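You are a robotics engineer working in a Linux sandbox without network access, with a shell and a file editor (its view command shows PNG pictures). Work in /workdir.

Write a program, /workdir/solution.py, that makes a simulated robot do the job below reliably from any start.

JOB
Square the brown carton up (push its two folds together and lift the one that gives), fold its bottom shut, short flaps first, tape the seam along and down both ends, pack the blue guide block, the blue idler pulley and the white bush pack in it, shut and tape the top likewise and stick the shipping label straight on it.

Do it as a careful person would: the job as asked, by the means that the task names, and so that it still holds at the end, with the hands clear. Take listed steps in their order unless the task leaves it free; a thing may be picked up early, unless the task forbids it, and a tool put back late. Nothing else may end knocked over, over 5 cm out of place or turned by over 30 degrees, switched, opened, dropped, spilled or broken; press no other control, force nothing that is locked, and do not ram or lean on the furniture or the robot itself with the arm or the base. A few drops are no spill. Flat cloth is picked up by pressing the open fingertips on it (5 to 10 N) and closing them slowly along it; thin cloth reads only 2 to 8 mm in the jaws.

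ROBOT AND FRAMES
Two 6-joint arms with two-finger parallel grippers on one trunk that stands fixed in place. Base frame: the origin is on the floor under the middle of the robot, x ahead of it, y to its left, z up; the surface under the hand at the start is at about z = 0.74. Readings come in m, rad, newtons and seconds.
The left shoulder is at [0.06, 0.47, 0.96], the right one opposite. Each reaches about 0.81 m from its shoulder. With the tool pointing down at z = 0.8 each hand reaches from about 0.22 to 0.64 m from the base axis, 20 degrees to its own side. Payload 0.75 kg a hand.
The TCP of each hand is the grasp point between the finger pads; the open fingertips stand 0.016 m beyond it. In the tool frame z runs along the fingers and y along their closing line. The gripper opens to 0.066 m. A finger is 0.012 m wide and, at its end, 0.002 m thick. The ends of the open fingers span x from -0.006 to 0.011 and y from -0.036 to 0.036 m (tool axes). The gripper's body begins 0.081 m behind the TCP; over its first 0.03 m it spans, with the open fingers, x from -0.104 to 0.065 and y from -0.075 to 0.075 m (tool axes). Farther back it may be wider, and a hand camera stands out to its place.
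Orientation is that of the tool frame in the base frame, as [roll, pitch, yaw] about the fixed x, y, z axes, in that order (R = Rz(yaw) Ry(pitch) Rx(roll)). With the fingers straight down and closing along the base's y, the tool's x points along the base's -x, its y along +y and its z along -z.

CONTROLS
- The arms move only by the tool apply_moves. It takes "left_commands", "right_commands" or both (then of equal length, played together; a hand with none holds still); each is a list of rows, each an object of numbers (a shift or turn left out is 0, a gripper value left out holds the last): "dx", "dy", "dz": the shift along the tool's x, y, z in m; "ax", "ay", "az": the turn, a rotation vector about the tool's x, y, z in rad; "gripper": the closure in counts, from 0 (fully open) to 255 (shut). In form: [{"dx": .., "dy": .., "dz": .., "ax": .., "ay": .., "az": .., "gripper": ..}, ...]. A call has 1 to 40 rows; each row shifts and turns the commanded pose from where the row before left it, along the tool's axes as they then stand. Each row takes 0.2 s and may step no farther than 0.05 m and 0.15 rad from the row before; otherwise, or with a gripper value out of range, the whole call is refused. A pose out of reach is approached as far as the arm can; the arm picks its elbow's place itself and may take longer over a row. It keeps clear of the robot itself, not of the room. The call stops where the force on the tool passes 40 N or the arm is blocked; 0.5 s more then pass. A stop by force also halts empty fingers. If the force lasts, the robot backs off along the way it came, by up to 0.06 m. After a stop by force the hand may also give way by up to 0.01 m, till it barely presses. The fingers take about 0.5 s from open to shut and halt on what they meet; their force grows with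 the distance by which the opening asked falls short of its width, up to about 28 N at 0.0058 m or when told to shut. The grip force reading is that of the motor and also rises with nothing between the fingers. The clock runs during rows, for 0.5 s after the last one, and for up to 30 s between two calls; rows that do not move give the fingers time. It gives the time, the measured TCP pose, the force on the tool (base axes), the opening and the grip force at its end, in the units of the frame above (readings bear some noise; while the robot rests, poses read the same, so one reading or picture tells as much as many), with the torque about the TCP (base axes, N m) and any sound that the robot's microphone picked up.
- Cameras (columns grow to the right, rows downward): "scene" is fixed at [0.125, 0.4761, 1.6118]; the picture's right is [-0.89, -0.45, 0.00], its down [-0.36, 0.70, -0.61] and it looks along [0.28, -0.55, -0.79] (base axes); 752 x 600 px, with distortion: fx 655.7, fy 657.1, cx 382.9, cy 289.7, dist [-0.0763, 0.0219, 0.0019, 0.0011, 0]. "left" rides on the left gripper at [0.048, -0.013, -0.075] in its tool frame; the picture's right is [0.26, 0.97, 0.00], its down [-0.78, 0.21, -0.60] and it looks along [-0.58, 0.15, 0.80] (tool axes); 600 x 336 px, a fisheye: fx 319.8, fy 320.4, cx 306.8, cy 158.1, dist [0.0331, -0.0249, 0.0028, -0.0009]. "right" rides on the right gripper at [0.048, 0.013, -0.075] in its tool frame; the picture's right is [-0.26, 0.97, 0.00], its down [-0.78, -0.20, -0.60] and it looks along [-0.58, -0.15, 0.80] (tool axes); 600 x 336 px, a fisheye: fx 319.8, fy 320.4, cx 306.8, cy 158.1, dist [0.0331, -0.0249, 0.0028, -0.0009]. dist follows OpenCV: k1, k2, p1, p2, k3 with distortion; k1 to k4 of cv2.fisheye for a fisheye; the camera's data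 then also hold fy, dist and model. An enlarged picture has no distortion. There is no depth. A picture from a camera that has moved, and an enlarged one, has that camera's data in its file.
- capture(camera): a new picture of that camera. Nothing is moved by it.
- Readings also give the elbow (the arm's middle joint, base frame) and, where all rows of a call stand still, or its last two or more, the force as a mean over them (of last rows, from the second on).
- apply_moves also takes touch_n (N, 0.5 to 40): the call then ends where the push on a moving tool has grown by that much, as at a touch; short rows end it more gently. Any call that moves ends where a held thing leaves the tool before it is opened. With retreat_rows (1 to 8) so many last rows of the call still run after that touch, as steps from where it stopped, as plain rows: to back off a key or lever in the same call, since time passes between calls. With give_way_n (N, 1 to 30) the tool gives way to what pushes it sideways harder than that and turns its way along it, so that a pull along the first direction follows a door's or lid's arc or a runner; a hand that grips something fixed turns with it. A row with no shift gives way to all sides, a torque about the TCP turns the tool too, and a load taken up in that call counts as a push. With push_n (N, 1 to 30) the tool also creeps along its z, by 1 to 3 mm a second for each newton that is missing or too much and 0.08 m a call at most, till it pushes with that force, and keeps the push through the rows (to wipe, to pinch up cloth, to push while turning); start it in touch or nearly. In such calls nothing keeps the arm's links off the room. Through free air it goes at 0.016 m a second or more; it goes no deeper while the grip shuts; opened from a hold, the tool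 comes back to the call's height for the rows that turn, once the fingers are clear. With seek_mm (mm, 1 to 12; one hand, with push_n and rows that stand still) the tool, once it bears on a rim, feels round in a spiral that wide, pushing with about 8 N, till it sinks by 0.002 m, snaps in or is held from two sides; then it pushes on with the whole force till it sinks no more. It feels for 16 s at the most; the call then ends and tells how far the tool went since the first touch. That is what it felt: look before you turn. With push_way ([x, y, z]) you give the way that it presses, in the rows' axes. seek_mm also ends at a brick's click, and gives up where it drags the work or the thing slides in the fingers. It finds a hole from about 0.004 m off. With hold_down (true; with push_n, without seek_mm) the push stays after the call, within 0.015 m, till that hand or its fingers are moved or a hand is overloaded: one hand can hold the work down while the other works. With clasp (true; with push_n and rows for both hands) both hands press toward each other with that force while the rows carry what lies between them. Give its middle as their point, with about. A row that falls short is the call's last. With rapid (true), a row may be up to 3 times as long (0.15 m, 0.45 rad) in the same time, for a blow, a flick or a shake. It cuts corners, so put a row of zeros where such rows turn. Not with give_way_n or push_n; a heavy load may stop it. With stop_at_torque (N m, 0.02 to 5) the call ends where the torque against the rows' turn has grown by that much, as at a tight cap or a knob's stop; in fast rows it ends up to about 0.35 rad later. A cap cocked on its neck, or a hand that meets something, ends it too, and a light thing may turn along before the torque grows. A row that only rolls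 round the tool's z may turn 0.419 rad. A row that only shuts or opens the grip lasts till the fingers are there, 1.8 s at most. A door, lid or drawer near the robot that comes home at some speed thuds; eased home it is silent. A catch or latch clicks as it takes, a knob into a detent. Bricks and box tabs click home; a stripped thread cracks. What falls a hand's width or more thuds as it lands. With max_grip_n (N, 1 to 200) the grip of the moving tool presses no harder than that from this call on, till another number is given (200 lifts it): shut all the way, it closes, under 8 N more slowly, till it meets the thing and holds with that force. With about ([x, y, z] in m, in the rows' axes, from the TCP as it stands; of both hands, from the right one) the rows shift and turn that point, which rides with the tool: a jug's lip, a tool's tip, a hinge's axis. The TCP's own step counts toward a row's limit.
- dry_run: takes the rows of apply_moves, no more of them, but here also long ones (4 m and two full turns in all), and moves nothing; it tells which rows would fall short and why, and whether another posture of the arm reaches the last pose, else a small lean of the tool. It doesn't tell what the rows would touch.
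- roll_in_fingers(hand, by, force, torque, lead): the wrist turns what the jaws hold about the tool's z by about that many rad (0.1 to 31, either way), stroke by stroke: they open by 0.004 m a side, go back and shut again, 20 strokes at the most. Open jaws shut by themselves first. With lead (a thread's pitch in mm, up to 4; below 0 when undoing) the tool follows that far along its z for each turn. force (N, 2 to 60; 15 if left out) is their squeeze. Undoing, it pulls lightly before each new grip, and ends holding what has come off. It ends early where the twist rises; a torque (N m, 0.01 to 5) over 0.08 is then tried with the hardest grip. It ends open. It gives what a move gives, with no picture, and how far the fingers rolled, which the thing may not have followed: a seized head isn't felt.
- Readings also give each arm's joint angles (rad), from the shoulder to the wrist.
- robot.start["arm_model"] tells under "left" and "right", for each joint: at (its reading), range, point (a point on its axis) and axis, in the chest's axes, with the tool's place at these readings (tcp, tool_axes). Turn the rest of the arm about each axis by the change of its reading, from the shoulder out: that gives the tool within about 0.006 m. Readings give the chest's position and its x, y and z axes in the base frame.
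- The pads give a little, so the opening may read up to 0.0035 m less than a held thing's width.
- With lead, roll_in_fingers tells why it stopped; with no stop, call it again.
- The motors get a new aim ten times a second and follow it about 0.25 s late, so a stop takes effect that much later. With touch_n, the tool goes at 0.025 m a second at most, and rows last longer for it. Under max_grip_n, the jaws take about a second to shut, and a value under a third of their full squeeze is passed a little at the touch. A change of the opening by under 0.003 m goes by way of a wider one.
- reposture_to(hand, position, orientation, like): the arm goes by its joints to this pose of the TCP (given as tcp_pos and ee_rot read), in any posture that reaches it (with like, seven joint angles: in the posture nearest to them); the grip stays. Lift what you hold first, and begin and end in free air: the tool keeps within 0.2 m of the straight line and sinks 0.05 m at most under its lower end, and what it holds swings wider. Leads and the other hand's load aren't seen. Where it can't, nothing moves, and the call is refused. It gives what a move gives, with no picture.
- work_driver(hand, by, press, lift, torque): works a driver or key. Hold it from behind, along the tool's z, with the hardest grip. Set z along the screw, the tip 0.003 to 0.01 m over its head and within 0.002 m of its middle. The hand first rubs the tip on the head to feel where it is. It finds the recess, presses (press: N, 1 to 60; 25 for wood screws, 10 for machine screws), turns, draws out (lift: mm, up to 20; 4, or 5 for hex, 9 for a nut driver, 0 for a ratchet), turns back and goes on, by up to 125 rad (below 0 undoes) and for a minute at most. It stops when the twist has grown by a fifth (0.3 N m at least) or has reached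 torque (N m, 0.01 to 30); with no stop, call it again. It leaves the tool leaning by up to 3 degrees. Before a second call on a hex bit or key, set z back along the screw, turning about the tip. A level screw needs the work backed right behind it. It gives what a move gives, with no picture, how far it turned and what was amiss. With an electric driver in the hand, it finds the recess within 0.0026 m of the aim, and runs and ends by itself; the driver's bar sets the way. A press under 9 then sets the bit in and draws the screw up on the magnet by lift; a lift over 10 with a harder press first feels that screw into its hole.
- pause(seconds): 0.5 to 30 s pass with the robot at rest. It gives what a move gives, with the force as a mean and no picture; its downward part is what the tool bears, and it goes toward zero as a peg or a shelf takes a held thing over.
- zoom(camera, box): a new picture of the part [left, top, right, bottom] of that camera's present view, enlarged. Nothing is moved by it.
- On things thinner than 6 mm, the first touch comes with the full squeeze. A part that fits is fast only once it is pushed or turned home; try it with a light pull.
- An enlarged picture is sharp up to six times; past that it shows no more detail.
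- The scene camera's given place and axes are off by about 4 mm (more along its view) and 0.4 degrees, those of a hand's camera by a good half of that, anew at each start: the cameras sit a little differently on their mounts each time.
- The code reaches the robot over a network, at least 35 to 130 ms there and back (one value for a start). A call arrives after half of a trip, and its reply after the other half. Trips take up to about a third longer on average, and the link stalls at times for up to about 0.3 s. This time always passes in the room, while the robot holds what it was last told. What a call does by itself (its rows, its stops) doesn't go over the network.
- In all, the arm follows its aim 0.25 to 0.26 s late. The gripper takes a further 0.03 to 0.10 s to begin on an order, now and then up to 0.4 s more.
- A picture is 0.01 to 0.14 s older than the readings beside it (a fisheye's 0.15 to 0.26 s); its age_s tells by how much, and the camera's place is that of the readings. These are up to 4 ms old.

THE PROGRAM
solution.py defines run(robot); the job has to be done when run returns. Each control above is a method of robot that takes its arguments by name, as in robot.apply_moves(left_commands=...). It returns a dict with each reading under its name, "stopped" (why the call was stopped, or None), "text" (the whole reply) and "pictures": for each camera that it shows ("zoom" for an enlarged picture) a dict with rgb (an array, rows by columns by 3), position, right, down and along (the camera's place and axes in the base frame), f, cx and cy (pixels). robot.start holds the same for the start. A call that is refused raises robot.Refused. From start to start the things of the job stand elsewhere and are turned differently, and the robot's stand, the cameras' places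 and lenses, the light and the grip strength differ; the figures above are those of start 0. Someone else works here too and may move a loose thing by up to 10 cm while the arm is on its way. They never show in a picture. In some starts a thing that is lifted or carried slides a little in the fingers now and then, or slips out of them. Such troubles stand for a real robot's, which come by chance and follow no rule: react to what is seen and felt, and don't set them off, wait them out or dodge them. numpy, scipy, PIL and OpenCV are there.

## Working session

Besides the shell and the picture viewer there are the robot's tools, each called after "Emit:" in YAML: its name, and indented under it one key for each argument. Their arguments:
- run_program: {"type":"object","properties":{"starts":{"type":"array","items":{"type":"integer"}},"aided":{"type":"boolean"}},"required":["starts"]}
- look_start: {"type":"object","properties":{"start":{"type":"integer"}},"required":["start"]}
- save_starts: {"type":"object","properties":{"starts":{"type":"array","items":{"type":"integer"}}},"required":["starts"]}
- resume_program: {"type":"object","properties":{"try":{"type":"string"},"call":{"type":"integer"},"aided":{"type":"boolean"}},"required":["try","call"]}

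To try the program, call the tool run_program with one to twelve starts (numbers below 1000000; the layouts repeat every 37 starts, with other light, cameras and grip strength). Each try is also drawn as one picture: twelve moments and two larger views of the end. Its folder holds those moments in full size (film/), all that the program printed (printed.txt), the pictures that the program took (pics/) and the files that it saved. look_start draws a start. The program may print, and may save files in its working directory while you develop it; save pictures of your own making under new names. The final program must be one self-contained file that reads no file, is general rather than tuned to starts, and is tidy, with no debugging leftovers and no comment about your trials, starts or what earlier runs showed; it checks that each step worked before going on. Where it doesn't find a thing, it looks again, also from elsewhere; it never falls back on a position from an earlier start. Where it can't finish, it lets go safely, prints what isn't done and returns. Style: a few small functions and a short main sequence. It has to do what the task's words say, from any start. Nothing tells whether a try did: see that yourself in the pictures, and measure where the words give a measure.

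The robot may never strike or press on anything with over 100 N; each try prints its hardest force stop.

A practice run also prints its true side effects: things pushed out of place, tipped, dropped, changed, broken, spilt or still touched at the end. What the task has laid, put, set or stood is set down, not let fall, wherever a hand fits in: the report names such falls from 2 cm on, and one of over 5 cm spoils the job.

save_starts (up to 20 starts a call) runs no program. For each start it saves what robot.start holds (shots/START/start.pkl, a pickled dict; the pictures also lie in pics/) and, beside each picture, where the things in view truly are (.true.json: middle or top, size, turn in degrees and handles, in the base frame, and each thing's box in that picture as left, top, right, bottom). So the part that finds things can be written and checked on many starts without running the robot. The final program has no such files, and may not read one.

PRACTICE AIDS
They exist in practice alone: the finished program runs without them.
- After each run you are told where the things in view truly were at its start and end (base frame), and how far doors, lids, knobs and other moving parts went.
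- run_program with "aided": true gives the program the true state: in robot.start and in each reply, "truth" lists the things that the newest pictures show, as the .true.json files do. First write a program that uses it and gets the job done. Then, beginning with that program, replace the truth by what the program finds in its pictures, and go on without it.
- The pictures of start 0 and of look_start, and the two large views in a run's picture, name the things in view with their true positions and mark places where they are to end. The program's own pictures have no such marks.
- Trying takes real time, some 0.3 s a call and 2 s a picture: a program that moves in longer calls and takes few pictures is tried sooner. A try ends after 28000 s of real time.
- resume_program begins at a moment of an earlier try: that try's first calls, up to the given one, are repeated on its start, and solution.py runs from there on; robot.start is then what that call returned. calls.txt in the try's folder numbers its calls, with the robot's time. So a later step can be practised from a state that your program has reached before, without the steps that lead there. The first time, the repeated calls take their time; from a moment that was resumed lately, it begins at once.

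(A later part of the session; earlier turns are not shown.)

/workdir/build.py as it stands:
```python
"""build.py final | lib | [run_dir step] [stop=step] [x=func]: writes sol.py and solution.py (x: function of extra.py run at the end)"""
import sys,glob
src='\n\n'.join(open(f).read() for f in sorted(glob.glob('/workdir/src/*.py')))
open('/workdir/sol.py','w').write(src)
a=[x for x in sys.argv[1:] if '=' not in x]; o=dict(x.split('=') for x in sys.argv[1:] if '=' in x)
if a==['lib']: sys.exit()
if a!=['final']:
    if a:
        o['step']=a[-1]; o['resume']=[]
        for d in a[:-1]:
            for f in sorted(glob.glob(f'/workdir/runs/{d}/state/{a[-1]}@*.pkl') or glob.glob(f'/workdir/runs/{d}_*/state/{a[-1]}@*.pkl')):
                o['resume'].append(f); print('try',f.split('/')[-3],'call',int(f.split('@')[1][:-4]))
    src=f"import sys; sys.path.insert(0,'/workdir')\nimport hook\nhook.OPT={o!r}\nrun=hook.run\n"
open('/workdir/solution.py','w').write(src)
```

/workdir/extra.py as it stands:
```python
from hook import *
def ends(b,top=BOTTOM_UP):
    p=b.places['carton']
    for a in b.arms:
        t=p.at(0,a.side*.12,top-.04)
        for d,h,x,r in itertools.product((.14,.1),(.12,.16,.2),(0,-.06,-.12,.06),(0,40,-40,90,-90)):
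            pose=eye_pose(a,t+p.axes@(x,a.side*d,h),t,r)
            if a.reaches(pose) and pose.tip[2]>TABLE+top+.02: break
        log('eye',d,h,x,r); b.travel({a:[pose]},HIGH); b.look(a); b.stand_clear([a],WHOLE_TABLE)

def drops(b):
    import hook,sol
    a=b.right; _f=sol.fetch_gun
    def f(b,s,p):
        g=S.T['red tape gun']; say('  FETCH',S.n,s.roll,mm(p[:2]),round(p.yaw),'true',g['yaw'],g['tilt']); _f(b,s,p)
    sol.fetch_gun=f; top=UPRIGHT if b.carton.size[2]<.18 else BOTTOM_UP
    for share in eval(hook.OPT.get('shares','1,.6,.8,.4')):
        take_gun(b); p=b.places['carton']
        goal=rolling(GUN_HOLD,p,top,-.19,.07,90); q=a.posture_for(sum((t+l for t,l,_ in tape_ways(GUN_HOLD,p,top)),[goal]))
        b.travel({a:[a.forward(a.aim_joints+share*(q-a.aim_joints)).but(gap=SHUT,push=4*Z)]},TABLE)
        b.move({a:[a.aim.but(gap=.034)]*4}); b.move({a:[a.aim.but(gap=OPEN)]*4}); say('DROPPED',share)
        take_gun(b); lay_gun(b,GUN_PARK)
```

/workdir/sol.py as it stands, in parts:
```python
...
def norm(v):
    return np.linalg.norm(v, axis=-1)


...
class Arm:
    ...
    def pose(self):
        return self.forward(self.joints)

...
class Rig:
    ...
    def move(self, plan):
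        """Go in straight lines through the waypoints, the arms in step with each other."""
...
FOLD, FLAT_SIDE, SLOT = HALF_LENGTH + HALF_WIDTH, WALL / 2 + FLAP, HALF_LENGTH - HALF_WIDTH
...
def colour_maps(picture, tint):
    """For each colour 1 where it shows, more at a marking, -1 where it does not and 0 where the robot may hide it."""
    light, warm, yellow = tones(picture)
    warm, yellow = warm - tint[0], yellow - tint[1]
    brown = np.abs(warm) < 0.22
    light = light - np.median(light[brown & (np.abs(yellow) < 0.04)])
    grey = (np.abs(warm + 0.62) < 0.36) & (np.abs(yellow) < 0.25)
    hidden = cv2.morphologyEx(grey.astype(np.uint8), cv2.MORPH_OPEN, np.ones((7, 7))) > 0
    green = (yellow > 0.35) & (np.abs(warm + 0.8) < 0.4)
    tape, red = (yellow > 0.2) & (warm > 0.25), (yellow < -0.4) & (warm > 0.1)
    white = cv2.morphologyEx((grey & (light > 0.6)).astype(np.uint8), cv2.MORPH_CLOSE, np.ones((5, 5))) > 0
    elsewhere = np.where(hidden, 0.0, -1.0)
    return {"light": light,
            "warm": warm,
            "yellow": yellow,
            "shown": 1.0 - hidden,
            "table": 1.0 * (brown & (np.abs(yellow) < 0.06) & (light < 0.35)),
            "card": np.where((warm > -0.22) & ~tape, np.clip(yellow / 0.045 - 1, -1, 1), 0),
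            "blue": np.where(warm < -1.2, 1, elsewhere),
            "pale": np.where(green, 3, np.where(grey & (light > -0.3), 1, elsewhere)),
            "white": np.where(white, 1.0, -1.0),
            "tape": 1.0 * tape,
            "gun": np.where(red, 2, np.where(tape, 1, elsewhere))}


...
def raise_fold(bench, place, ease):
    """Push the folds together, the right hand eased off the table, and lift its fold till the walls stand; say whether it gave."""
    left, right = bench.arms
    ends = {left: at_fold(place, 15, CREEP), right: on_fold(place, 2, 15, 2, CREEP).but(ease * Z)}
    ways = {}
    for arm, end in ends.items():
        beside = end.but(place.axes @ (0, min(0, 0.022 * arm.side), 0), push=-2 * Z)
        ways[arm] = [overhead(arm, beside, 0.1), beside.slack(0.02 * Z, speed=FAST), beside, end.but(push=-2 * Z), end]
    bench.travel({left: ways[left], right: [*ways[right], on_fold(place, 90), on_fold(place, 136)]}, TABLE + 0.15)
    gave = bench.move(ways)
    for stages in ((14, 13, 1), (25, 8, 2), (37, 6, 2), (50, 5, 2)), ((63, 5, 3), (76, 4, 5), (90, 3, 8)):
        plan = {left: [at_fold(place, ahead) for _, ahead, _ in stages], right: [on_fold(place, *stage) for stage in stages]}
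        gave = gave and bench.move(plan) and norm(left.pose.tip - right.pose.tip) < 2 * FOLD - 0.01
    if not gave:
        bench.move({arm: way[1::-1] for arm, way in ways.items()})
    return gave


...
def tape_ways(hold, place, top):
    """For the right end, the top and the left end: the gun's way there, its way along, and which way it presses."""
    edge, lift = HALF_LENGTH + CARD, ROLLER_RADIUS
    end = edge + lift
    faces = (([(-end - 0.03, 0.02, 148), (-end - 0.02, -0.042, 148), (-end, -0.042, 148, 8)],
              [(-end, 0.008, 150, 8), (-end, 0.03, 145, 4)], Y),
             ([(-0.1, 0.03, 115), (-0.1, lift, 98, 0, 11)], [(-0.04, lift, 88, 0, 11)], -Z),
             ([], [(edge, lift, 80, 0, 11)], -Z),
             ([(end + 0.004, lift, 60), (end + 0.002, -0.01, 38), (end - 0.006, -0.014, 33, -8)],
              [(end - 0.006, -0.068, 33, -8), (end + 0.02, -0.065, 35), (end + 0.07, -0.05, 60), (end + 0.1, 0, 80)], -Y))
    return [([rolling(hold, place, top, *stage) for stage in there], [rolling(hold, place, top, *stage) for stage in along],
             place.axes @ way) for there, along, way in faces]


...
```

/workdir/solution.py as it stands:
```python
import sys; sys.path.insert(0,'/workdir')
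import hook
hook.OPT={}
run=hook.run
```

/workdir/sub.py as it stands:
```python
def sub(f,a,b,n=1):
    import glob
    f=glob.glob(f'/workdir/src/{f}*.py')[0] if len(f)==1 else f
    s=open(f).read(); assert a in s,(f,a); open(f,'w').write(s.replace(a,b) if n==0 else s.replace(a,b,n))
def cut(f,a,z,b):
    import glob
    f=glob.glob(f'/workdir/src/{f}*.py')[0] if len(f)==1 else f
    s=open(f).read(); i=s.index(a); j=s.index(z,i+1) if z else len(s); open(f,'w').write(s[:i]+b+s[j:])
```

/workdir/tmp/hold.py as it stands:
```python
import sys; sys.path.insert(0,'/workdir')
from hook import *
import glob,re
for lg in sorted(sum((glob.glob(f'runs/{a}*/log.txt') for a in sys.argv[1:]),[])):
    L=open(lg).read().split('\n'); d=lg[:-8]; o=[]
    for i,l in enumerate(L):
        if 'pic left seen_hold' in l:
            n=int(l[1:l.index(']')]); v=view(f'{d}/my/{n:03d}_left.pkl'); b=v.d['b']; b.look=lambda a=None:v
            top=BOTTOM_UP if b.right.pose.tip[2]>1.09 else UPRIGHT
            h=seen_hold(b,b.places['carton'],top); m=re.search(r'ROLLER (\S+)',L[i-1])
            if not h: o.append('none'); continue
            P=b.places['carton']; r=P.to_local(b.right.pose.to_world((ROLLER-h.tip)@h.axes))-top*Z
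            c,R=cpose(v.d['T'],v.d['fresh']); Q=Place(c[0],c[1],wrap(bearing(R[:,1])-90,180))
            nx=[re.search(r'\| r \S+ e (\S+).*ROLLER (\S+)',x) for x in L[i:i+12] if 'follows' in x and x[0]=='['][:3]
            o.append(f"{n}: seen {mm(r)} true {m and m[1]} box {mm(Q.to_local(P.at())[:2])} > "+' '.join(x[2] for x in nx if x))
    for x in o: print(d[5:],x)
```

View /workdir/tmp/a.png

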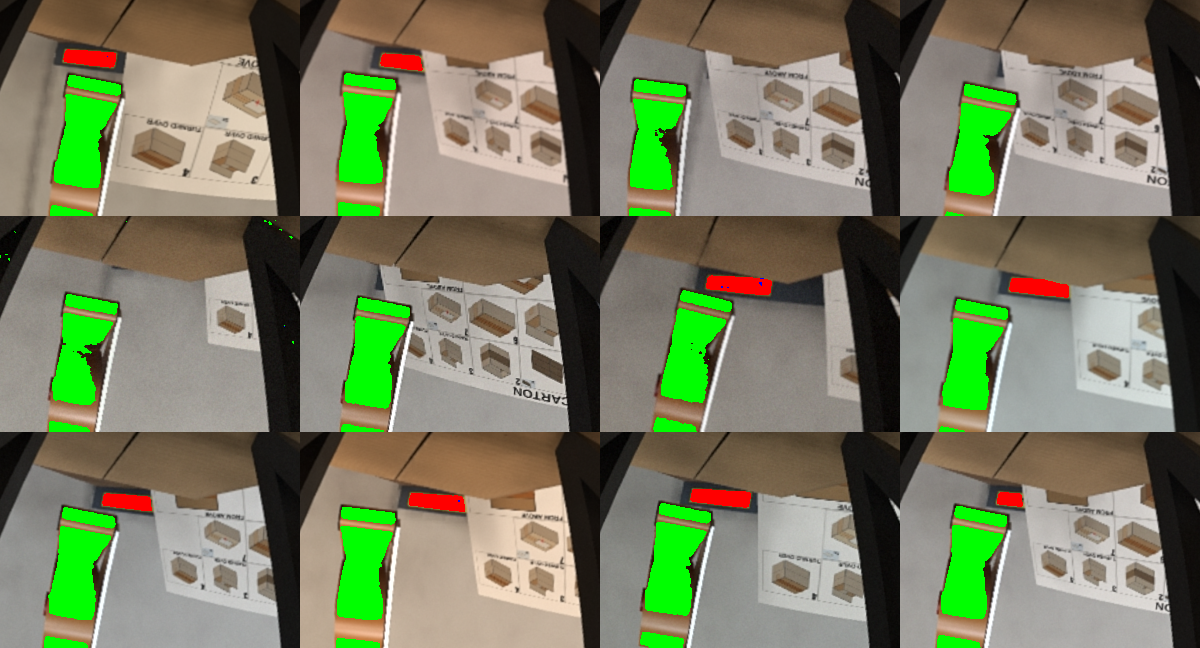

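```bash
cd /workdir && python3 - <<'EOF'
from sub import *
sub('b','(yellow > 0.2) & (warm > 0.25),','(yellow > 0.2) & (warm > np.maximum(0.25, yellow - 0.05)),')
sub('b','''            "tape": 1.0 * tape,
''','''            "tape": cv2.morphologyEx(1.0 * tape, cv2.MORPH_CLOSE, np.ones((11, 11))),
''')
sub('h','(-end, 0.03, 145, 4)','(-end, 0.034, 145, 4)')
sub('f','''    gave = bench.move(ways)
''','''    gave = bench.move(ways) and abs(norm(left.pose.tip - right.pose.tip) - 2 * FOLD - 0.005) < 0.013
''')
EOF
python3 build.py lib; python3 tmp/hold.py 109 107 | awk '{print $4,$6}' | tr ',' ' ' | awk '{printf "%d/%d ", $1-$4, $3-$6}'; echo; time python3 offline.py 2 2>&1 | tail -50
```

```text
-7/1 -3/0 -9/3 -3/1 -2/1 -5/1 -8/0 -4/2 -8/2 -5/-1 -5/4 -1/4 -7/0 -1/4 -11/9 -4/4 -1/1 4/0 -3/2 -4/1 -7/3 -4/1 -6/2 -7/4 -12/2 -4/2 -13/6 -6/3 -3/6 -7/3 -7/-1 -3/2 -5/3 -6/2 -9/0 0/1 -3/2 -8/4 0/3 -10/4 -7/1 -2/1 -4/0 -3/1 -2/-1 
near -5mm press_label<stick_label 0 1 2 3 4 5 6 7 8 9 10 11 12 13 14 15 16 17 18 19 20 21 22 23 24 26 27 28 30 31 32 33 34 35 36
near 15mm press_label<stick_label 0 1 2 3 4 5 6 7 8 9 10 11 12 13 14 15 16 17 18 19 20 21 22 23 24 27 28 30 31 32 33 34 35 36
near 15mm fold_up<stick_label 0 1 2 3 4 7 8 10 12 16 17 18 19 20 21 22 23 24 26 27 28 31 32 33 34 36
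near 20mm press_label<stick_label 3 4 5 6 11 12 13 14 15 16 17 18 19 22 23 24 26 28 30 31 33 35
near 20mm fold_up<stick_label 5 6 9 11 13 14 15 30 35
l stand held<carry 6 14 27
near 10mm press_label<stick_label 20 26
l stand pick<clear_goods 22
right only 22 29 33
near 0mm press_label<stick_label 25
l stand carry<shift 29
FAIL 15 stick_label the carton does not stay within reach 29
done
real	6m39.767s
user	13m4.513s
sys	0m2.344s
```

```bash
cd /workdir && python3 build.py
```

```text
(no output)
```

Emit:
run_program:
  starts: [39,47,48,49,50,51,54,56,61,66,69,71]
  aided: true

```text
start 39: the program ran to its end; ended at 1577 s after 619 calls; force stops 0; side effects: none; picture: runs/110_start39/film.png
truly, at the start (base frame, m): brown carton middle [0.467, -0.154, 0.742], turned -82.0 degrees; blue guide block middle [0.414, 0.124, 0.754], turned -44.0 degrees; brown carton inside top [0.423, -0.161, 0.828], turned -82.0 degrees; blue idler pulley middle [0.547, 0.26, 0.753], turned 0.0 degrees; white bush pack middle [0.551, 0.092, 0.755], turned 87.0 degrees; shipping label middle [0.646, 0.09, 0.815], turned -75.0 degrees; brown carton front bottom flap middle [0.374, -0.168, 0.742], turned to 0.0 degrees (shut 90.0, open 0.0); brown carton left bottom flap middle [0.373, -0.133, 0.749], turned to 0.0 degrees (shut 90.0, open 0.0); brown carton back bottom flap middle [0.399, -0.336, 0.752], turned to 0.0 degrees (shut 90.0, open 0.0); brown carton left wall middle [0.462, -0.12, 0.749], turned to 2.0 degrees (shut 90.0, open 0.0); brown carton back wall middle [0.492, -0.322, 0.752], turned to 178.0 degrees (shut 90.0, open 0.0); brown carton left top flap middle [0.551, -0.107, 0.749], turned to 0.0 degrees (shut 90.0, open 0.0);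 brown carton front top flap middle [0.56, -0.141, 0.742], turned to 0.0 degrees (shut 90.0, open 0.0); brown carton back top flap middle [0.585, -0.309, 0.752], turned to 0.0 degrees (shut 90.0, open 0.0)
truly, at the end (base frame, m): brown carton middle [0.461, -0.099, 0.792], turned -53.0 degrees; shipping label middle [0.432, -0.139, 0.845], turned -143.0 degrees; red tape gun middle [0.632, -0.546, 0.769], turned 5.0 degrees; brown carton right wall middle [0.468, -0.251, 0.792], turned to 87.7 degrees (shut 90.0, open 0.0); brown carton right top flap middle [0.441, -0.218, 0.835], turned to 95.1 degrees (shut 90.0, open 0.0); brown carton back top flap middle [0.361, -0.183, 0.843], turned to 90.1 degrees (shut 90.0, open 0.0); brown carton back wall middle [0.327, -0.21, 0.792], turned to 92.3 degrees (shut 90.0, open 0.0); brown carton front top flap middle [0.427, -0.125, 0.843], turned to 90.3 degrees (shut 90.0, open 0.0)
truly, parts that move: brown carton front bottom flap turns from 90 (shut) to 0 (open) degrees: 0 at the start, 0 to 90.3 on the way, 90 at the end; brown carton left bottom flap turns from 90 (shut) to 0 (open) degrees: 0 at the start, 0 to 149.7 on the way, 89.7 at the end; brown carton back bottom flap turns from 90 (shut) to 0 (open) degrees: 0 at the start, 0 to 90.5 on the way, 90 at the end; brown carton left wall turns from 90 (shut) to 0 (open) degrees: 2 at the start, 2 to 135 on the way, 87.7 at the end; brown carton back wall turns from 90 (shut) to 0 (open) degrees: 178 at the start, 45 to 178 on the way, 92.3 at the end; brown carton left top flap turns from 90 (shut) to 0 (open) degrees: 0 at the start, 0 to 150.6 on the way, 91.8 at the end; brown carton front top flap turns from 90 (shut) to 0 (open) degrees: 0 at the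 start, -1.1 to 90.3 on the way, 90.3 at the end; brown carton back top flap turns from 90 (shut) to 0 (open) degrees: 0 at the start, -2 to 90.4 on the way, 90.1 at the end
DONE 1577s call 619 C 394,-154,792 y37 up90 p0 w88 bt90 ft90 rt95

start 47: the program ran to its end; ended at 1262 s after 535 calls; force stops 0; side effects: none; picture: runs/110_start47/film.png
truly, at the start (base frame, m): brown carton middle [0.463, -0.055, 0.742], turned -71.0 degrees; blue guide block middle [0.474, 0.188, 0.754], turned -166.0 degrees; brown carton inside top [0.421, -0.07, 0.828], turned -71.0 degrees; blue idler pulley middle [0.444, 0.338, 0.753], turned -171.0 degrees; white bush pack middle [0.34, 0.189, 0.755], turned 127.0 degrees; shipping label middle [0.634, 0.123, 0.815], turned -105.0 degrees; brown carton left bottom flap middle [0.367, -0.051, 0.749], turned to 0.0 degrees (shut 90.0, open 0.0); brown carton front bottom flap middle [0.374, -0.086, 0.742], turned to 0.0 degrees (shut 90.0, open 0.0); brown carton left wall middle [0.452, -0.022, 0.749], turned to 2.0 degrees (shut 90.0, open 0.0); brown carton back bottom flap middle [0.429, -0.246, 0.752], turned to 0.0 degrees (shut 90.0, open 0.0); brown carton left top flap middle [0.537, 0.007, 0.749], turned to 0.0 degrees (shut 90.0, open 0.0); brown carton front top flap middle [0.552, -0.025, 0.742], turned to 0.0 degrees (shut 90.0, open 0.0); brown carton back wall middle [0.518, -0.216, 0.752], turned to 178.0 degrees (shut 90.0, open 0.0); brown carton right bottom flap middle [0.444, -0.278, 0.745], turned to -0.0 degrees (shut 90.0, open 0.0); brown carton right wall middle [0.529, -0.25, 0.745], turned to 2.0 degrees (shut 90.0, open 0.0); brown carton back top flap middle [0.607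, -0.186, 0.752], turned to 0.0 degrees (shut 90.0, open 0.0)
truly, at the end (base frame, m): brown carton middle [0.462, -0.112, 0.792], turned -52.0 degrees; shipping label middle [0.429, -0.14, 0.845], turned -143.0 degrees; red tape gun middle [0.6, -0.466, 0.769], turned -10.0 degrees; brown carton right top flap middle [0.442, -0.229, 0.839], turned to 90.0 degrees (shut 90.0, open 0.0); brown carton right wall middle [0.469, -0.263, 0.792], turned to 88.8 degrees (shut 90.0, open 0.0); brown carton back top flap middle [0.361, -0.195, 0.843], turned to 90.0 degrees (shut 90.0, open 0.0); brown carton front top flap middle [0.428, -0.138, 0.843], turned to 90.3 degrees (shut 90.0, open 0.0); brown carton back wall middle [0.327, -0.221, 0.792], turned to 91.2 degrees (shut 90.0, open 0.0); brown carton left top flap middle [0.347, -0.104, 0.838], turned to 91.5 degrees (shut 90.0, open 0.0)
truly, parts that move: brown carton left bottom flap turns from 90 (shut) to 0 (open) degrees: 0 at the start, 0 to 150.6 on the way, 89.8 at the end; brown carton front bottom flap turns from 90 (shut) to 0 (open) degrees: 0 at the start, 0 to 90.4 on the way, 90 at the end; brown carton left wall turns from 90 (shut) to 0 (open) degrees: 2 at the start, 2 to 135 on the way, 88.8 at the end; brown carton back bottom flap turns from 90 (shut) to 0 (open) degrees: 0 at the start, 0 to 90.6 on the way, 90 at the end; brown carton left top flap turns from 90 (shut) to 0 (open) degrees: 0 at the start, 0 to 150.1 on the way, 91.5 at the end; brown carton front top flap turns from 90 (shut) to 0 (open) degrees: 0 at the start, -0.6 to 90.4 on the way, 90.3 at the end; brown carton back wall turns from 90 (shut) to 0 (open) degrees: 178 at the start, 45 to 178 on the way, 91.2 at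 the end; brown carton right bottom flap turns from 90 (shut) to 0 (open) degrees: -0 at the start, -0 to 158.4 on the way, 89.8 at the end
DONE 1262s call 535 C 394,-166,792 y38 up90 p-0 w89 bt90 ft90 lt91 rt90

start 48: the program ran to its end; ended at 1487 s after 616 calls; force stops 0; side effects: none; picture: runs/110_start48/film.png
truly, at the start (base frame, m): brown carton middle [0.42, -0.165, 0.742], turned -90.0 degrees; blue guide block middle [0.381, 0.054, 0.754], turned 40.0 degrees; brown carton inside top [0.375, -0.165, 0.828], turned -90.0 degrees; blue idler pulley middle [0.453, 0.199, 0.753], turned 148.0 degrees; white bush pack middle [0.311, 0.226, 0.755], turned 125.0 degrees; shipping label middle [0.535, 0.07, 0.815], turned -90.0 degrees; brown carton front bottom flap middle [0.326, -0.165, 0.742], turned to 0.0 degrees (shut 90.0, open 0.0); brown carton left bottom flap middle [0.33, -0.13, 0.749], turned to 0.0 degrees (shut 90.0, open 0.0); brown carton left wall middle [0.42, -0.13, 0.749], turned to 2.0 degrees (shut 90.0, open 0.0); brown carton back bottom flap middle [0.326, -0.335, 0.752], turned to 0.0 degrees (shut 90.0, open 0.0); brown carton back wall middle [0.42, -0.335, 0.752], turned to 178.0 degrees (shut 90.0, open 0.0); brown carton left top flap middle [0.51, -0.13, 0.749], turned to 0.0 degrees (shut 90.0, open 0.0); brown carton front top flap middle [0.514, -0.165, 0.742], turned to 0.0 degrees (shut 90.0, open 0.0); brown carton back top flap middle [0.514, -0.335, 0.752], turned to 0.0 degrees (shut 90.0, open 0.0); label feeder middle [0.561, 0.07, 0.777], turned -90.0 degrees; red tape gun middle [0.434, -0.586, 0.769], turned 10.0 degrees
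truly, at the end (base frame, m): brown carton middle [0.453, -0.097, 0.792], turned -49.0 degrees; shipping label middle [0.42, -0.131, 0.845], turned -138.0 degrees; red tape gun middle [0.436, -0.595, 0.769], turned 13.0 degrees; brown carton right top flap middle [0.44, -0.215, 0.839], turned to 90.4 degrees (shut 90.0, open 0.0); brown carton right wall middle [0.469, -0.247, 0.792], turned to 88.9 degrees (shut 90.0, open 0.0); brown carton back top flap middle [0.357, -0.185, 0.843], turned to 90.1 degrees (shut 90.0, open 0.0); brown carton back wall middle [0.325, -0.214, 0.792], turned to 91.1 degrees (shut 90.0, open 0.0); brown carton front top flap middle [0.421, -0.125, 0.843], turned to 90.3 degrees (shut 90.0, open 0.0)
truly, parts that move: brown carton front bottom flap turns from 90 (shut) to 0 (open) degrees: 0 at the start, 0 to 90.3 on the way, 90 at the end; brown carton left bottom flap turns from 90 (shut) to 0 (open) degrees: 0 at the start, 0 to 150.4 on the way, 89.7 at the end; brown carton left wall turns from 90 (shut) to 0 (open) degrees: 2 at the start, 2 to 135 on the way, 88.9 at the end; brown carton back bottom flap turns from 90 (shut) to 0 (open) degrees: 0 at the start, 0 to 90.5 on the way, 90 at the end; brown carton back wall turns from 90 (shut) to 0 (open) degrees: 178 at the start, 45 to 178 on the way, 91.1 at the end; brown carton left top flap turns from 90 (shut) to 0 (open) degrees: 0 at the start, 0 to 137.1 on the way, 90 at the end; brown carton front top flap turns from 90 (shut) to 0 (open) degrees: 0 at the start, 0 to 90.3 on the way, 90.3 at the end; brown carton back top flap turns from 90 (shut) to 0 (open) degrees: 0 at the start, -1.7 to 90.3 on the way, 90.1 at the end
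  ! call 193 run_tape<tape_seam stopped in row 3 (right hand): the held thing left the tool {}
  ! call 392 pick<fetch stopped in row 12 (left hand): the held thing left the tool {}
  ! call 507 lay_gun<put_gun stopped in row 16 (right hand): the held thing left the tool {}
DONE 1487s call 616 C 389,-156,792 y41 up90 p0 w89 bt90 ft90 rt90

start 49: the program ran to its end; ended at 1327 s after 530 calls; force stops 0; side effects: none; picture: runs/110_start49/film.png
truly, at the start (base frame, m): brown carton middle [0.419, -0.089, 0.742], turned -67.0 degrees; blue guide block middle [0.339, 0.104, 0.754], turned -111.0 degrees; brown carton inside top [0.378, -0.107, 0.828], turned -67.0 degrees; blue idler pulley middle [0.307, 0.222, 0.753], turned -176.0 degrees; white bush pack middle [0.421, 0.218, 0.755], turned 84.0 degrees; shipping label middle [0.609, 0.112, 0.815], turned -72.0 degrees; brown carton front bottom flap middle [0.333, -0.126, 0.742], turned to 0.0 degrees (shut 90.0, open 0.0); brown carton left bottom flap middle [0.323, -0.092, 0.749], turned to 0.0 degrees (shut 90.0, open 0.0); brown carton left wall middle [0.405, -0.057, 0.749], turned to 2.0 degrees (shut 90.0, open 0.0); brown carton back bottom flap middle [0.399, -0.282, 0.752], turned to 0.0 degrees (shut 90.0, open 0.0); brown carton back wall middle [0.486, -0.246, 0.752], turned to 178.0 degrees (shut 90.0, open 0.0); brown carton right bottom flap middle [0.417, -0.313, 0.745], turned to -0.0 degrees (shut 90.0, open 0.0); brown carton front top flap middle [0.506, -0.053, 0.742], turned to 0.0 degrees (shut 90.0, open 0.0); brown carton right wall middle [0.499, -0.278, 0.745], turned to 2.0 degrees (shut 90.0, open 0.0); brown carton left top flap middle [0.488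, -0.022, 0.749], turned to 0.0 degrees (shut 90.0, open 0.0); brown carton back top flap middle [0.572, -0.209, 0.752], turned to 0.0 degrees (shut 90.0, open 0.0)
truly, at the end (base frame, m): brown carton middle [0.449, -0.106, 0.792], turned -51.0 degrees; shipping label middle [0.415, -0.142, 0.845], turned -141.0 degrees; red tape gun middle [0.455, -0.499, 0.769], turned 30.0 degrees; brown carton right top flap middle [0.432, -0.225, 0.837], turned to 92.4 degrees (shut 90.0, open 0.0); brown carton right wall middle [0.46, -0.258, 0.792], turned to 87.7 degrees (shut 90.0, open 0.0); brown carton back top flap middle [0.352, -0.193, 0.843], turned to 90.1 degrees (shut 90.0, open 0.0); brown carton back wall middle [0.318, -0.22, 0.792], turned to 92.3 degrees (shut 90.0, open 0.0); brown carton front top flap middle [0.416, -0.133, 0.843], turned to 90.3 degrees (shut 90.0, open 0.0); brown carton left top flap middle [0.335, -0.101, 0.839], turned to 90.3 degrees (shut 90.0, open 0.0)
truly, parts that move: brown carton front bottom flap turns from 90 (shut) to 0 (open) degrees: 0 at the start, 0 to 90.3 on the way, 90 at the end; brown carton left bottom flap turns from 90 (shut) to 0 (open) degrees: 0 at the start, 0 to 148.1 on the way, 89.8 at the end; brown carton left wall turns from 90 (shut) to 0 (open) degrees: 2 at the start, 2 to 135 on the way, 87.7 at the end; brown carton back bottom flap turns from 90 (shut) to 0 (open) degrees: 0 at the start, 0 to 90.4 on the way, 90 at the end; brown carton back wall turns from 90 (shut) to 0 (open) degrees: 178 at the start, 45 to 178 on the way, 92.3 at the end; brown carton right bottom flap turns from 90 (shut) to 0 (open) degrees: -0 at the start, -0 to 153.5 on the way, 89.7 at the end; brown carton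 front top flap turns from 90 (shut) to 0 (open) degrees: 0 at the start, -0.6 to 90.3 on the way, 90.3 at the end; brown carton right wall turns from 90 (shut) to 0 (open) degrees: 2 at the start, 2 to 135 on the way, 87.7 at the end
  ! call 99 lay_gun<put_gun stopped in row 9 (right hand): the held thing left the tool {}
DONE 1327s call 530 C 384,-163,792 y39 up90 p0 w88 bt90 ft90 lt90 rt92

start 50: the program ran to its end; ended at 1373 s after 592 calls; force stops 0; side effects: none; picture: runs/110_start50/film.png
truly, at the start (base frame, m): brown carton middle [0.354, -0.172, 0.742], turned 7.0 degrees; blue guide block middle [0.335, 0.077, 0.754], turned 50.0 degrees; brown carton inside top [0.359, -0.217, 0.828], turned 7.0 degrees; blue idler pulley middle [0.42, 0.301, 0.753], turned 165.0 degrees; white bush pack middle [0.368, 0.185, 0.755], turned 169.0 degrees; shipping label middle [0.546, 0.1, 0.815], turned -70.0 degrees; brown carton left wall middle [0.319, -0.176, 0.749], turned to 2.0 degrees (shut 90.0, open 0.0); brown carton left bottom flap middle [0.33, -0.266, 0.749], turned to 0.0 degrees (shut 90.0, open 0.0); brown carton front bottom flap middle [0.365, -0.265, 0.742], turned to 0.0 degrees (shut 90.0, open 0.0); brown carton left top flap middle [0.309, -0.087, 0.749], turned to 0.0 degrees (shut 90.0, open 0.0); brown carton front top flap middle [0.343, -0.079, 0.742], turned to 0.0 degrees (shut 90.0, open 0.0); brown carton back wall middle [0.523, -0.152, 0.752], turned to 178.0 degrees (shut 90.0, open 0.0); brown carton back bottom flap middle [0.534, -0.245, 0.752], turned to 0.0 degrees (shut 90.0, open 0.0); brown carton back top flap middle [0.512, -0.059, 0.752], turned to 0.0 degrees (shut 90.0, open 0.0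); red tape gun middle [0.413, -0.453, 0.769], turned 17.0 degrees; label feeder middle [0.571, 0.109, 0.777], turned -70.0 degrees
truly, at the end (base frame, m): brown carton middle [0.468, -0.1, 0.792], turned -52.0 degrees; shipping label middle [0.433, -0.127, 0.845], turned -140.0 degrees; red tape gun middle [0.417, -0.451, 0.769], turned 17.0 degrees; brown carton back top flap middle [0.367, -0.183, 0.843], turned to 90.0 degrees (shut 90.0, open 0.0); brown carton right wall middle [0.476, -0.251, 0.792], turned to 88.8 degrees (shut 90.0, open 0.0); brown carton back wall middle [0.333, -0.21, 0.792], turned to 91.2 degrees (shut 90.0, open 0.0); brown carton front top flap middle [0.434, -0.127, 0.843], turned to 90.3 degrees (shut 90.0, open 0.0); brown carton left top flap middle [0.353, -0.092, 0.838], turned to 91.8 degrees (shut 90.0, open 0.0); brown carton left wall middle [0.325, -0.059, 0.792], turned to 88.8 degrees (shut 90.0, open 0.0)
truly, parts that move: brown carton left wall turns from 90 (shut) to 0 (open) degrees: 2 at the start, 2 to 135 on the way, 88.8 at the end; brown carton left bottom flap turns from 90 (shut) to 0 (open) degrees: 0 at the start, 0 to 149.3 on the way, 89.7 at the end; brown carton front bottom flap turns from 90 (shut) to 0 (open) degrees: 0 at the start, 0 to 90.3 on the way, 90 at the end; brown carton left top flap turns from 90 (shut) to 0 (open) degrees: 0 at the start, 0 to 150.6 on the way, 91.8 at the end; brown carton front top flap turns from 90 (shut) to 0 (open) degrees: 0 at the start, -0.2 to 90.4 on the way, 90.3 at the end; brown carton back wall turns from 90 (shut) to 0 (open) degrees: 178 at the start, 45 to 178 on the way, 91.2 at the end; brown carton back bottom flap turns from 90 (shut) to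 0 (open) degrees: 0 at the start, 0 to 90.4 on the way, 90 at the end; brown carton back top flap turns from 90 (shut) to 0 (open) degrees: 0 at the start, -1.3 to 90.3 on the way, 90 at the end
DONE 1373s call 592 C 400,-155,792 y38 up90 p-0 w89 bt90 ft90 lt91

start 51: the program ran to its end; ended at 1313 s after 537 calls; force stops 0; side effects: none; picture: runs/110_start51/film.png
truly, at the start (base frame, m): brown carton middle [0.42, -0.065, 0.742], turned -90.0 degrees; blue guide block middle [0.345, 0.125, 0.754], turned -87.0 degrees; brown carton inside top [0.375, -0.065, 0.828], turned -90.0 degrees; blue idler pulley middle [0.286, 0.278, 0.753], turned -169.0 degrees; white bush pack middle [0.446, 0.267, 0.755], turned -21.0 degrees; shipping label middle [0.535, 0.17, 0.815], turned -90.0 degrees; label feeder middle [0.561, 0.17, 0.777], turned -90.0 degrees; brown carton front bottom flap middle [0.326, -0.065, 0.742], turned to 0.0 degrees (shut 90.0, open 0.0); brown carton left bottom flap middle [0.33, -0.03, 0.749], turned to 0.0 degrees (shut 90.0, open 0.0); brown carton back bottom flap middle [0.326, -0.235, 0.752], turned to 0.0 degrees (shut 90.0, open 0.0); brown carton left wall middle [0.42, -0.03, 0.749], turned to 2.0 degrees (shut 90.0, open 0.0); brown carton back wall middle [0.42, -0.235, 0.752], turned to 178.0 degrees (shut 90.0, open 0.0); brown carton front top flap middle [0.514, -0.065, 0.742], turned to 0.0 degrees (shut 90.0, open 0.0); brown carton left top flap middle [0.51, -0.03, 0.749], turned to 0.0 degrees (shut 90.0, open 0.0); brown carton back top flap middle [0.514, -0.235, 0.752], turned to 0.0 degrees (shut 90.0, open 0.0)
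truly, at the end (base frame, m): brown carton middle [0.464, -0.1, 0.792], turned -52.0 degrees; shipping label middle [0.433, -0.134, 0.846], turned -143.0 degrees; red tape gun middle [0.436, -0.484, 0.769], turned 10.0 degrees; brown carton right top flap middle [0.444, -0.219, 0.835], turned to 95.0 degrees (shut 90.0, open 0.0); brown carton right wall middle [0.471, -0.252, 0.792], turned to 87.8 degrees (shut 90.0, open 0.0); brown carton back top flap middle [0.364, -0.185, 0.843], turned to 90.1 degrees (shut 90.0, open 0.0); brown carton back wall middle [0.33, -0.211, 0.792], turned to 92.2 degrees (shut 90.0, open 0.0); brown carton front top flap middle [0.43, -0.127, 0.843], turned to 90.3 degrees (shut 90.0, open 0.0); brown carton left top flap middle [0.35, -0.092, 0.838], turned to 91.3 degrees (shut 90.0, open 0.0); brown carton left wall middle [0.323, -0.059, 0.792], turned to 87.8 degrees (shut 90.0, open 0.0)
truly, parts that move: brown carton front bottom flap turns from 90 (shut) to 0 (open) degrees: 0 at the start, 0 to 90.3 on the way, 90 at the end; brown carton left bottom flap turns from 90 (shut) to 0 (open) degrees: 0 at the start, 0 to 150.2 on the way, 89.7 at the end; brown carton back bottom flap turns from 90 (shut) to 0 (open) degrees: 0 at the start, 0 to 90.5 on the way, 90 at the end; brown carton left wall turns from 90 (shut) to 0 (open) degrees: 2 at the start, 2 to 135 on the way, 87.8 at the end; brown carton back wall turns from 90 (shut) to 0 (open) degrees: 178 at the start, 45 to 178 on the way, 92.2 at the end; brown carton front top flap turns from 90 (shut) to 0 (open) degrees: 0 at the start, -0.4 to 90.3 on the way, 90.3 at the end; brown carton left top flap turns from 90 (shut) to 0 (open) degrees: 0 at the start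, 0 to 149.7 on the way, 91.3 at the end; brown carton back top flap turns from 90 (shut) to 0 (open) degrees: 0 at the start, -1.4 to 90.4 on the way, 90.1 at the end
DONE 1313s call 537 C 397,-156,792 y37 up90 p0 w88 bt90 ft90 lt91 rt95

start 54: the program ran to its end; ended at 1251 s after 512 calls; force stops 0; side effects: none; picture: runs/110_start54/film.png
truly, at the start (base frame, m): brown carton middle [0.442, -0.159, 0.742], turned -92.0 degrees; blue guide block middle [0.423, 0.096, 0.754], turned 134.0 degrees; brown carton inside top [0.397, -0.158, 0.828], turned -92.0 degrees; blue idler pulley middle [0.29, 0.136, 0.753], turned -84.0 degrees; white bush pack middle [0.458, 0.234, 0.755], turned -33.0 degrees; shipping label middle [0.587, 0.093, 0.815], turned -121.0 degrees; brown carton front bottom flap middle [0.348, -0.157, 0.742], turned to 0.0 degrees (shut 90.0, open 0.0); brown carton left bottom flap middle [0.353, -0.122, 0.749], turned to 0.0 degrees (shut 90.0, open 0.0); brown carton back bottom flap middle [0.343, -0.326, 0.752], turned to 0.0 degrees (shut 90.0, open 0.0); brown carton left wall middle [0.443, -0.124, 0.749], turned to 2.0 degrees (shut 90.0, open 0.0); brown carton back wall middle [0.437, -0.329, 0.752], turned to 178.0 degrees (shut 90.0, open 0.0); brown carton right bottom flap middle [0.346, -0.362, 0.745], turned to -0.0 degrees (shut 90.0, open 0.0); label feeder middle [0.609, 0.079, 0.777], turned -121.0 degrees; brown carton right wall middle [0.436, -0.365, 0.745], turned to 2.0 degrees (shut 90.0, open 0.0); brown carton left top flap middle [0.533, -0.127, 0.749], turned to 0.0 degrees (shut 90.0, open 0.0); brown carton front top flap middle [0.536, -0.162, 0.742], turned to 0.0 degrees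 (shut 90.0, open 0.0)
truly, at the end (base frame, m): brown carton middle [0.452, -0.102, 0.792], turned -52.0 degrees; shipping label middle [0.42, -0.132, 0.845], turned -142.0 degrees; red tape gun middle [0.505, -0.543, 0.769], turned 6.0 degrees; brown carton right wall middle [0.46, -0.253, 0.792], turned to 88.8 degrees (shut 90.0, open 0.0); brown carton right top flap middle [0.433, -0.219, 0.839], turned to 90.3 degrees (shut 90.0, open 0.0); brown carton back top flap middle [0.351, -0.185, 0.843], turned to 90.1 degrees (shut 90.0, open 0.0); brown carton back wall middle [0.317, -0.211, 0.792], turned to 91.2 degrees (shut 90.0, open 0.0); brown carton front top flap middle [0.418, -0.129, 0.843], turned to 90.3 degrees (shut 90.0, open 0.0)
truly, parts that move: brown carton front bottom flap turns from 90 (shut) to 0 (open) degrees: 0 at the start, 0 to 90.3 on the way, 90 at the end; brown carton left bottom flap turns from 90 (shut) to 0 (open) degrees: 0 at the start, 0 to 151.3 on the way, 89.8 at the end; brown carton back bottom flap turns from 90 (shut) to 0 (open) degrees: 0 at the start, 0 to 90.5 on the way, 90 at the end; brown carton left wall turns from 90 (shut) to 0 (open) degrees: 2 at the start, 2 to 134.9 on the way, 88.8 at the end; brown carton back wall turns from 90 (shut) to 0 (open) degrees: 178 at the start, 45.1 to 178 on the way, 91.2 at the end; brown carton right bottom flap turns from 90 (shut) to 0 (open) degrees: -0 at the start, -0 to 158.3 on the way, 89.7 at the end; brown carton right wall turns from 90 (shut) to 0 (open) degrees: 2 at the start, 2 to 134.9 on the way, 88.8 at the end; brown carton left top flap turns from 90 (shut) to 0 (open) degrees: 0 at the start, 0 to 151.6 on the way, 92.4 at the end
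DONE 1251s call 512 C 385,-157,792 y38 up90 p0 w89 bt90 ft90 rt90

start 56: the program ran to its end; ended at 1250 s after 502 calls; force stops 1, the hardest at 47 N; side effects: none; picture: runs/110_start56/film.png
truly, at the start (base frame, m): brown carton middle [0.449, -0.067, 0.742], turned -87.0 degrees; blue guide block middle [0.45, 0.16, 0.754], turned -152.0 degrees; brown carton inside top [0.404, -0.07, 0.828], turned -87.0 degrees; blue idler pulley middle [0.389, 0.301, 0.753], turned 26.0 degrees; white bush pack middle [0.511, 0.335, 0.755], turned -12.0 degrees; shipping label middle [0.591, 0.191, 0.815], turned -96.0 degrees; brown carton left bottom flap middle [0.357, -0.037, 0.749], turned to 0.0 degrees (shut 90.0, open 0.0); brown carton front bottom flap middle [0.355, -0.072, 0.742], turned to 0.0 degrees (shut 90.0, open 0.0); brown carton left wall middle [0.447, -0.032, 0.749], turned to 2.0 degrees (shut 90.0, open 0.0); label feeder middle [0.617, 0.188, 0.777], turned -96.0 degrees; brown carton back bottom flap middle [0.364, -0.242, 0.752], turned to 0.0 degrees (shut 90.0, open 0.0); brown carton back wall middle [0.457, -0.237, 0.752], turned to 178.0 degrees (shut 90.0, open 0.0); brown carton left top flap middle [0.537, -0.028, 0.749], turned to 0.0 degrees (shut 90.0, open 0.0); brown carton right bottom flap middle [0.369, -0.277, 0.745], turned to -0.0 degrees (shut 90.0, open 0.0); brown carton front top flap middle [0.543, -0.063, 0.742], turned to 0.0 degrees (shut 90.0, open 0.0); brown carton right wall middle [0.459, -0.272, 0.745], turned to 2.0 degrees (shut 90.0, open 0.0)
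truly, at the end (base frame, m): brown carton middle [0.452, -0.111, 0.792], turned -53.0 degrees; shipping label middle [0.416, -0.139, 0.845], turned -143.0 degrees; red tape gun middle [0.504, -0.489, 0.769], turned 4.0 degrees; brown carton right top flap middle [0.431, -0.228, 0.839], turned to 90.0 degrees (shut 90.0, open 0.0); brown carton right wall middle [0.458, -0.262, 0.792], turned to 88.8 degrees (shut 90.0, open 0.0); brown carton back top flap middle [0.35, -0.192, 0.843], turned to 90.1 degrees (shut 90.0, open 0.0); brown carton back wall middle [0.316, -0.218, 0.792], turned to 91.2 degrees (shut 90.0, open 0.0); brown carton front top flap middle [0.418, -0.137, 0.843], turned to 90.3 degrees (shut 90.0, open 0.0); brown carton left top flap middle [0.337, -0.101, 0.838], turned to 91.8 degrees (shut 90.0, open 0.0); brown carton front bottom flap middle [0.418, -0.137, 0.742], turned to 90.0 degrees (shut 90.0, open 0.0)
truly, parts that move: brown carton left bottom flap turns from 90 (shut) to 0 (open) degrees: 0 at the start, 0 to 149.5 on the way, 89.8 at the end; brown carton front bottom flap turns from 90 (shut) to 0 (open) degrees: 0 at the start, 0 to 90.3 on the way, 90 at the end; brown carton left wall turns from 90 (shut) to 0 (open) degrees: 2 at the start, 2 to 135 on the way, 88.8 at the end; brown carton back bottom flap turns from 90 (shut) to 0 (open) degrees: 0 at the start, 0 to 90.5 on the way, 90 at the end; brown carton back wall turns from 90 (shut) to 0 (open) degrees: 178 at the start, 45 to 178 on the way, 91.2 at the end; brown carton left top flap turns from 90 (shut) to 0 (open) degrees: 0 at the start, 0 to 150.6 on the way, 91.8 at the end; brown carton right bottom flap turns from 90 (shut) to 0 (open) degrees: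 -0 at the start, -0 to 157.9 on the way, 89.8 at the end; brown carton front top flap turns from 90 (shut) to 0 (open) degrees: 0 at the start, -0.7 to 90.4 on the way, 90.3 at the end
  ! call 278 pick<fetch stopped in row 3 (left hand): the force on the tool passed its limit at 47 N {}
DONE 1250s call 502 C 384,-164,792 y37 up90 p-0 w89 bt90 fb90 ft90 lt91 rt90

start 61: the program ran to its end; ended at 1266 s after 534 calls; force stops 0; side effects: none; picture: runs/110_start61/film.png
truly, at the start (base frame, m): brown carton middle [0.42, -0.065, 0.742], turned -90.0 degrees; blue guide block middle [0.425, 0.102, 0.754], turned -81.0 degrees; brown carton inside top [0.375, -0.065, 0.828], turned -90.0 degrees; blue idler pulley middle [0.292, 0.272, 0.753], turned 116.0 degrees; white bush pack middle [0.423, 0.201, 0.755], turned 147.0 degrees; shipping label middle [0.535, 0.17, 0.815], turned -90.0 degrees; brown carton front bottom flap middle [0.326, -0.065, 0.742], turned to 0.0 degrees (shut 90.0, open 0.0); brown carton left bottom flap middle [0.33, -0.03, 0.749], turned to 0.0 degrees (shut 90.0, open 0.0); brown carton back bottom flap middle [0.326, -0.235, 0.752], turned to 0.0 degrees (shut 90.0, open 0.0); brown carton left wall middle [0.42, -0.03, 0.749], turned to 2.0 degrees (shut 90.0, open 0.0); brown carton back wall middle [0.42, -0.235, 0.752], turned to 178.0 degrees (shut 90.0, open 0.0); brown carton front top flap middle [0.514, -0.065, 0.742], turned to 0.0 degrees (shut 90.0, open 0.0); brown carton left top flap middle [0.51, -0.03, 0.749], turned to 0.0 degrees (shut 90.0, open 0.0); label feeder middle [0.561, 0.17, 0.777], turned -90.0 degrees; brown carton back top flap middle [0.514, -0.235, 0.752], turned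 to 0.0 degrees (shut 90.0, open 0.0); red tape gun middle [0.434, -0.486, 0.769], turned 10.0 degrees
truly, at the end (base frame, m): brown carton middle [0.467, -0.109, 0.792], turned -53.0 degrees; shipping label middle [0.436, -0.143, 0.845], turned -142.0 degrees; red tape gun middle [0.434, -0.484, 0.769], turned 9.0 degrees; brown carton right top flap middle [0.445, -0.226, 0.839], turned to 90.0 degrees (shut 90.0, open 0.0); brown carton right wall middle [0.472, -0.26, 0.792], turned to 88.8 degrees (shut 90.0, open 0.0); brown carton back top flap middle [0.365, -0.19, 0.843], turned to 90.0 degrees (shut 90.0, open 0.0); brown carton back wall middle [0.33, -0.216, 0.792], turned to 91.2 degrees (shut 90.0, open 0.0); brown carton front top flap middle [0.433, -0.135, 0.843], turned to 90.3 degrees (shut 90.0, open 0.0); brown carton left top flap middle [0.352, -0.099, 0.838], turned to 91.5 degrees (shut 90.0, open 0.0); brown carton left wall middle [0.325, -0.065, 0.792], turned to 88.8 degrees (shut 90.0, open 0.0)
truly, parts that move: brown carton front bottom flap turns from 90 (shut) to 0 (open) degrees: 0 at the start, 0 to 90.3 on the way, 90 at the end; brown carton left bottom flap turns from 90 (shut) to 0 (open) degrees: 0 at the start, 0 to 149.9 on the way, 89.7 at the end; brown carton back bottom flap turns from 90 (shut) to 0 (open) degrees: 0 at the start, 0 to 90.5 on the way, 90 at the end; brown carton left wall turns from 90 (shut) to 0 (open) degrees: 2 at the start, 2 to 135 on the way, 88.8 at the end; brown carton back wall turns from 90 (shut) to 0 (open) degrees: 178 at the start, 45 to 178 on the way, 91.2 at the end; brown carton front top flap turns from 90 (shut) to 0 (open) degrees: 0 at the start, 0 to 90.4 on the way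, 90.3 at the end; brown carton left top flap turns from 90 (shut) to 0 (open) degrees: 0 at the start, 0 to 150.1 on the way, 91.5 at the end; brown carton back top flap turns from 90 (shut) to 0 (open) degrees: 0 at the start, -1 to 90.3 on the way, 90 at the end
DONE 1266s call 534 C 398,-162,792 y37 up90 p0 w89 bt90 ft90 lt91 rt90

start 66: the program ran to its end; ended at 1306 s after 558 calls; force stops 0; side effects: none; picture: runs/110_start66/film.png
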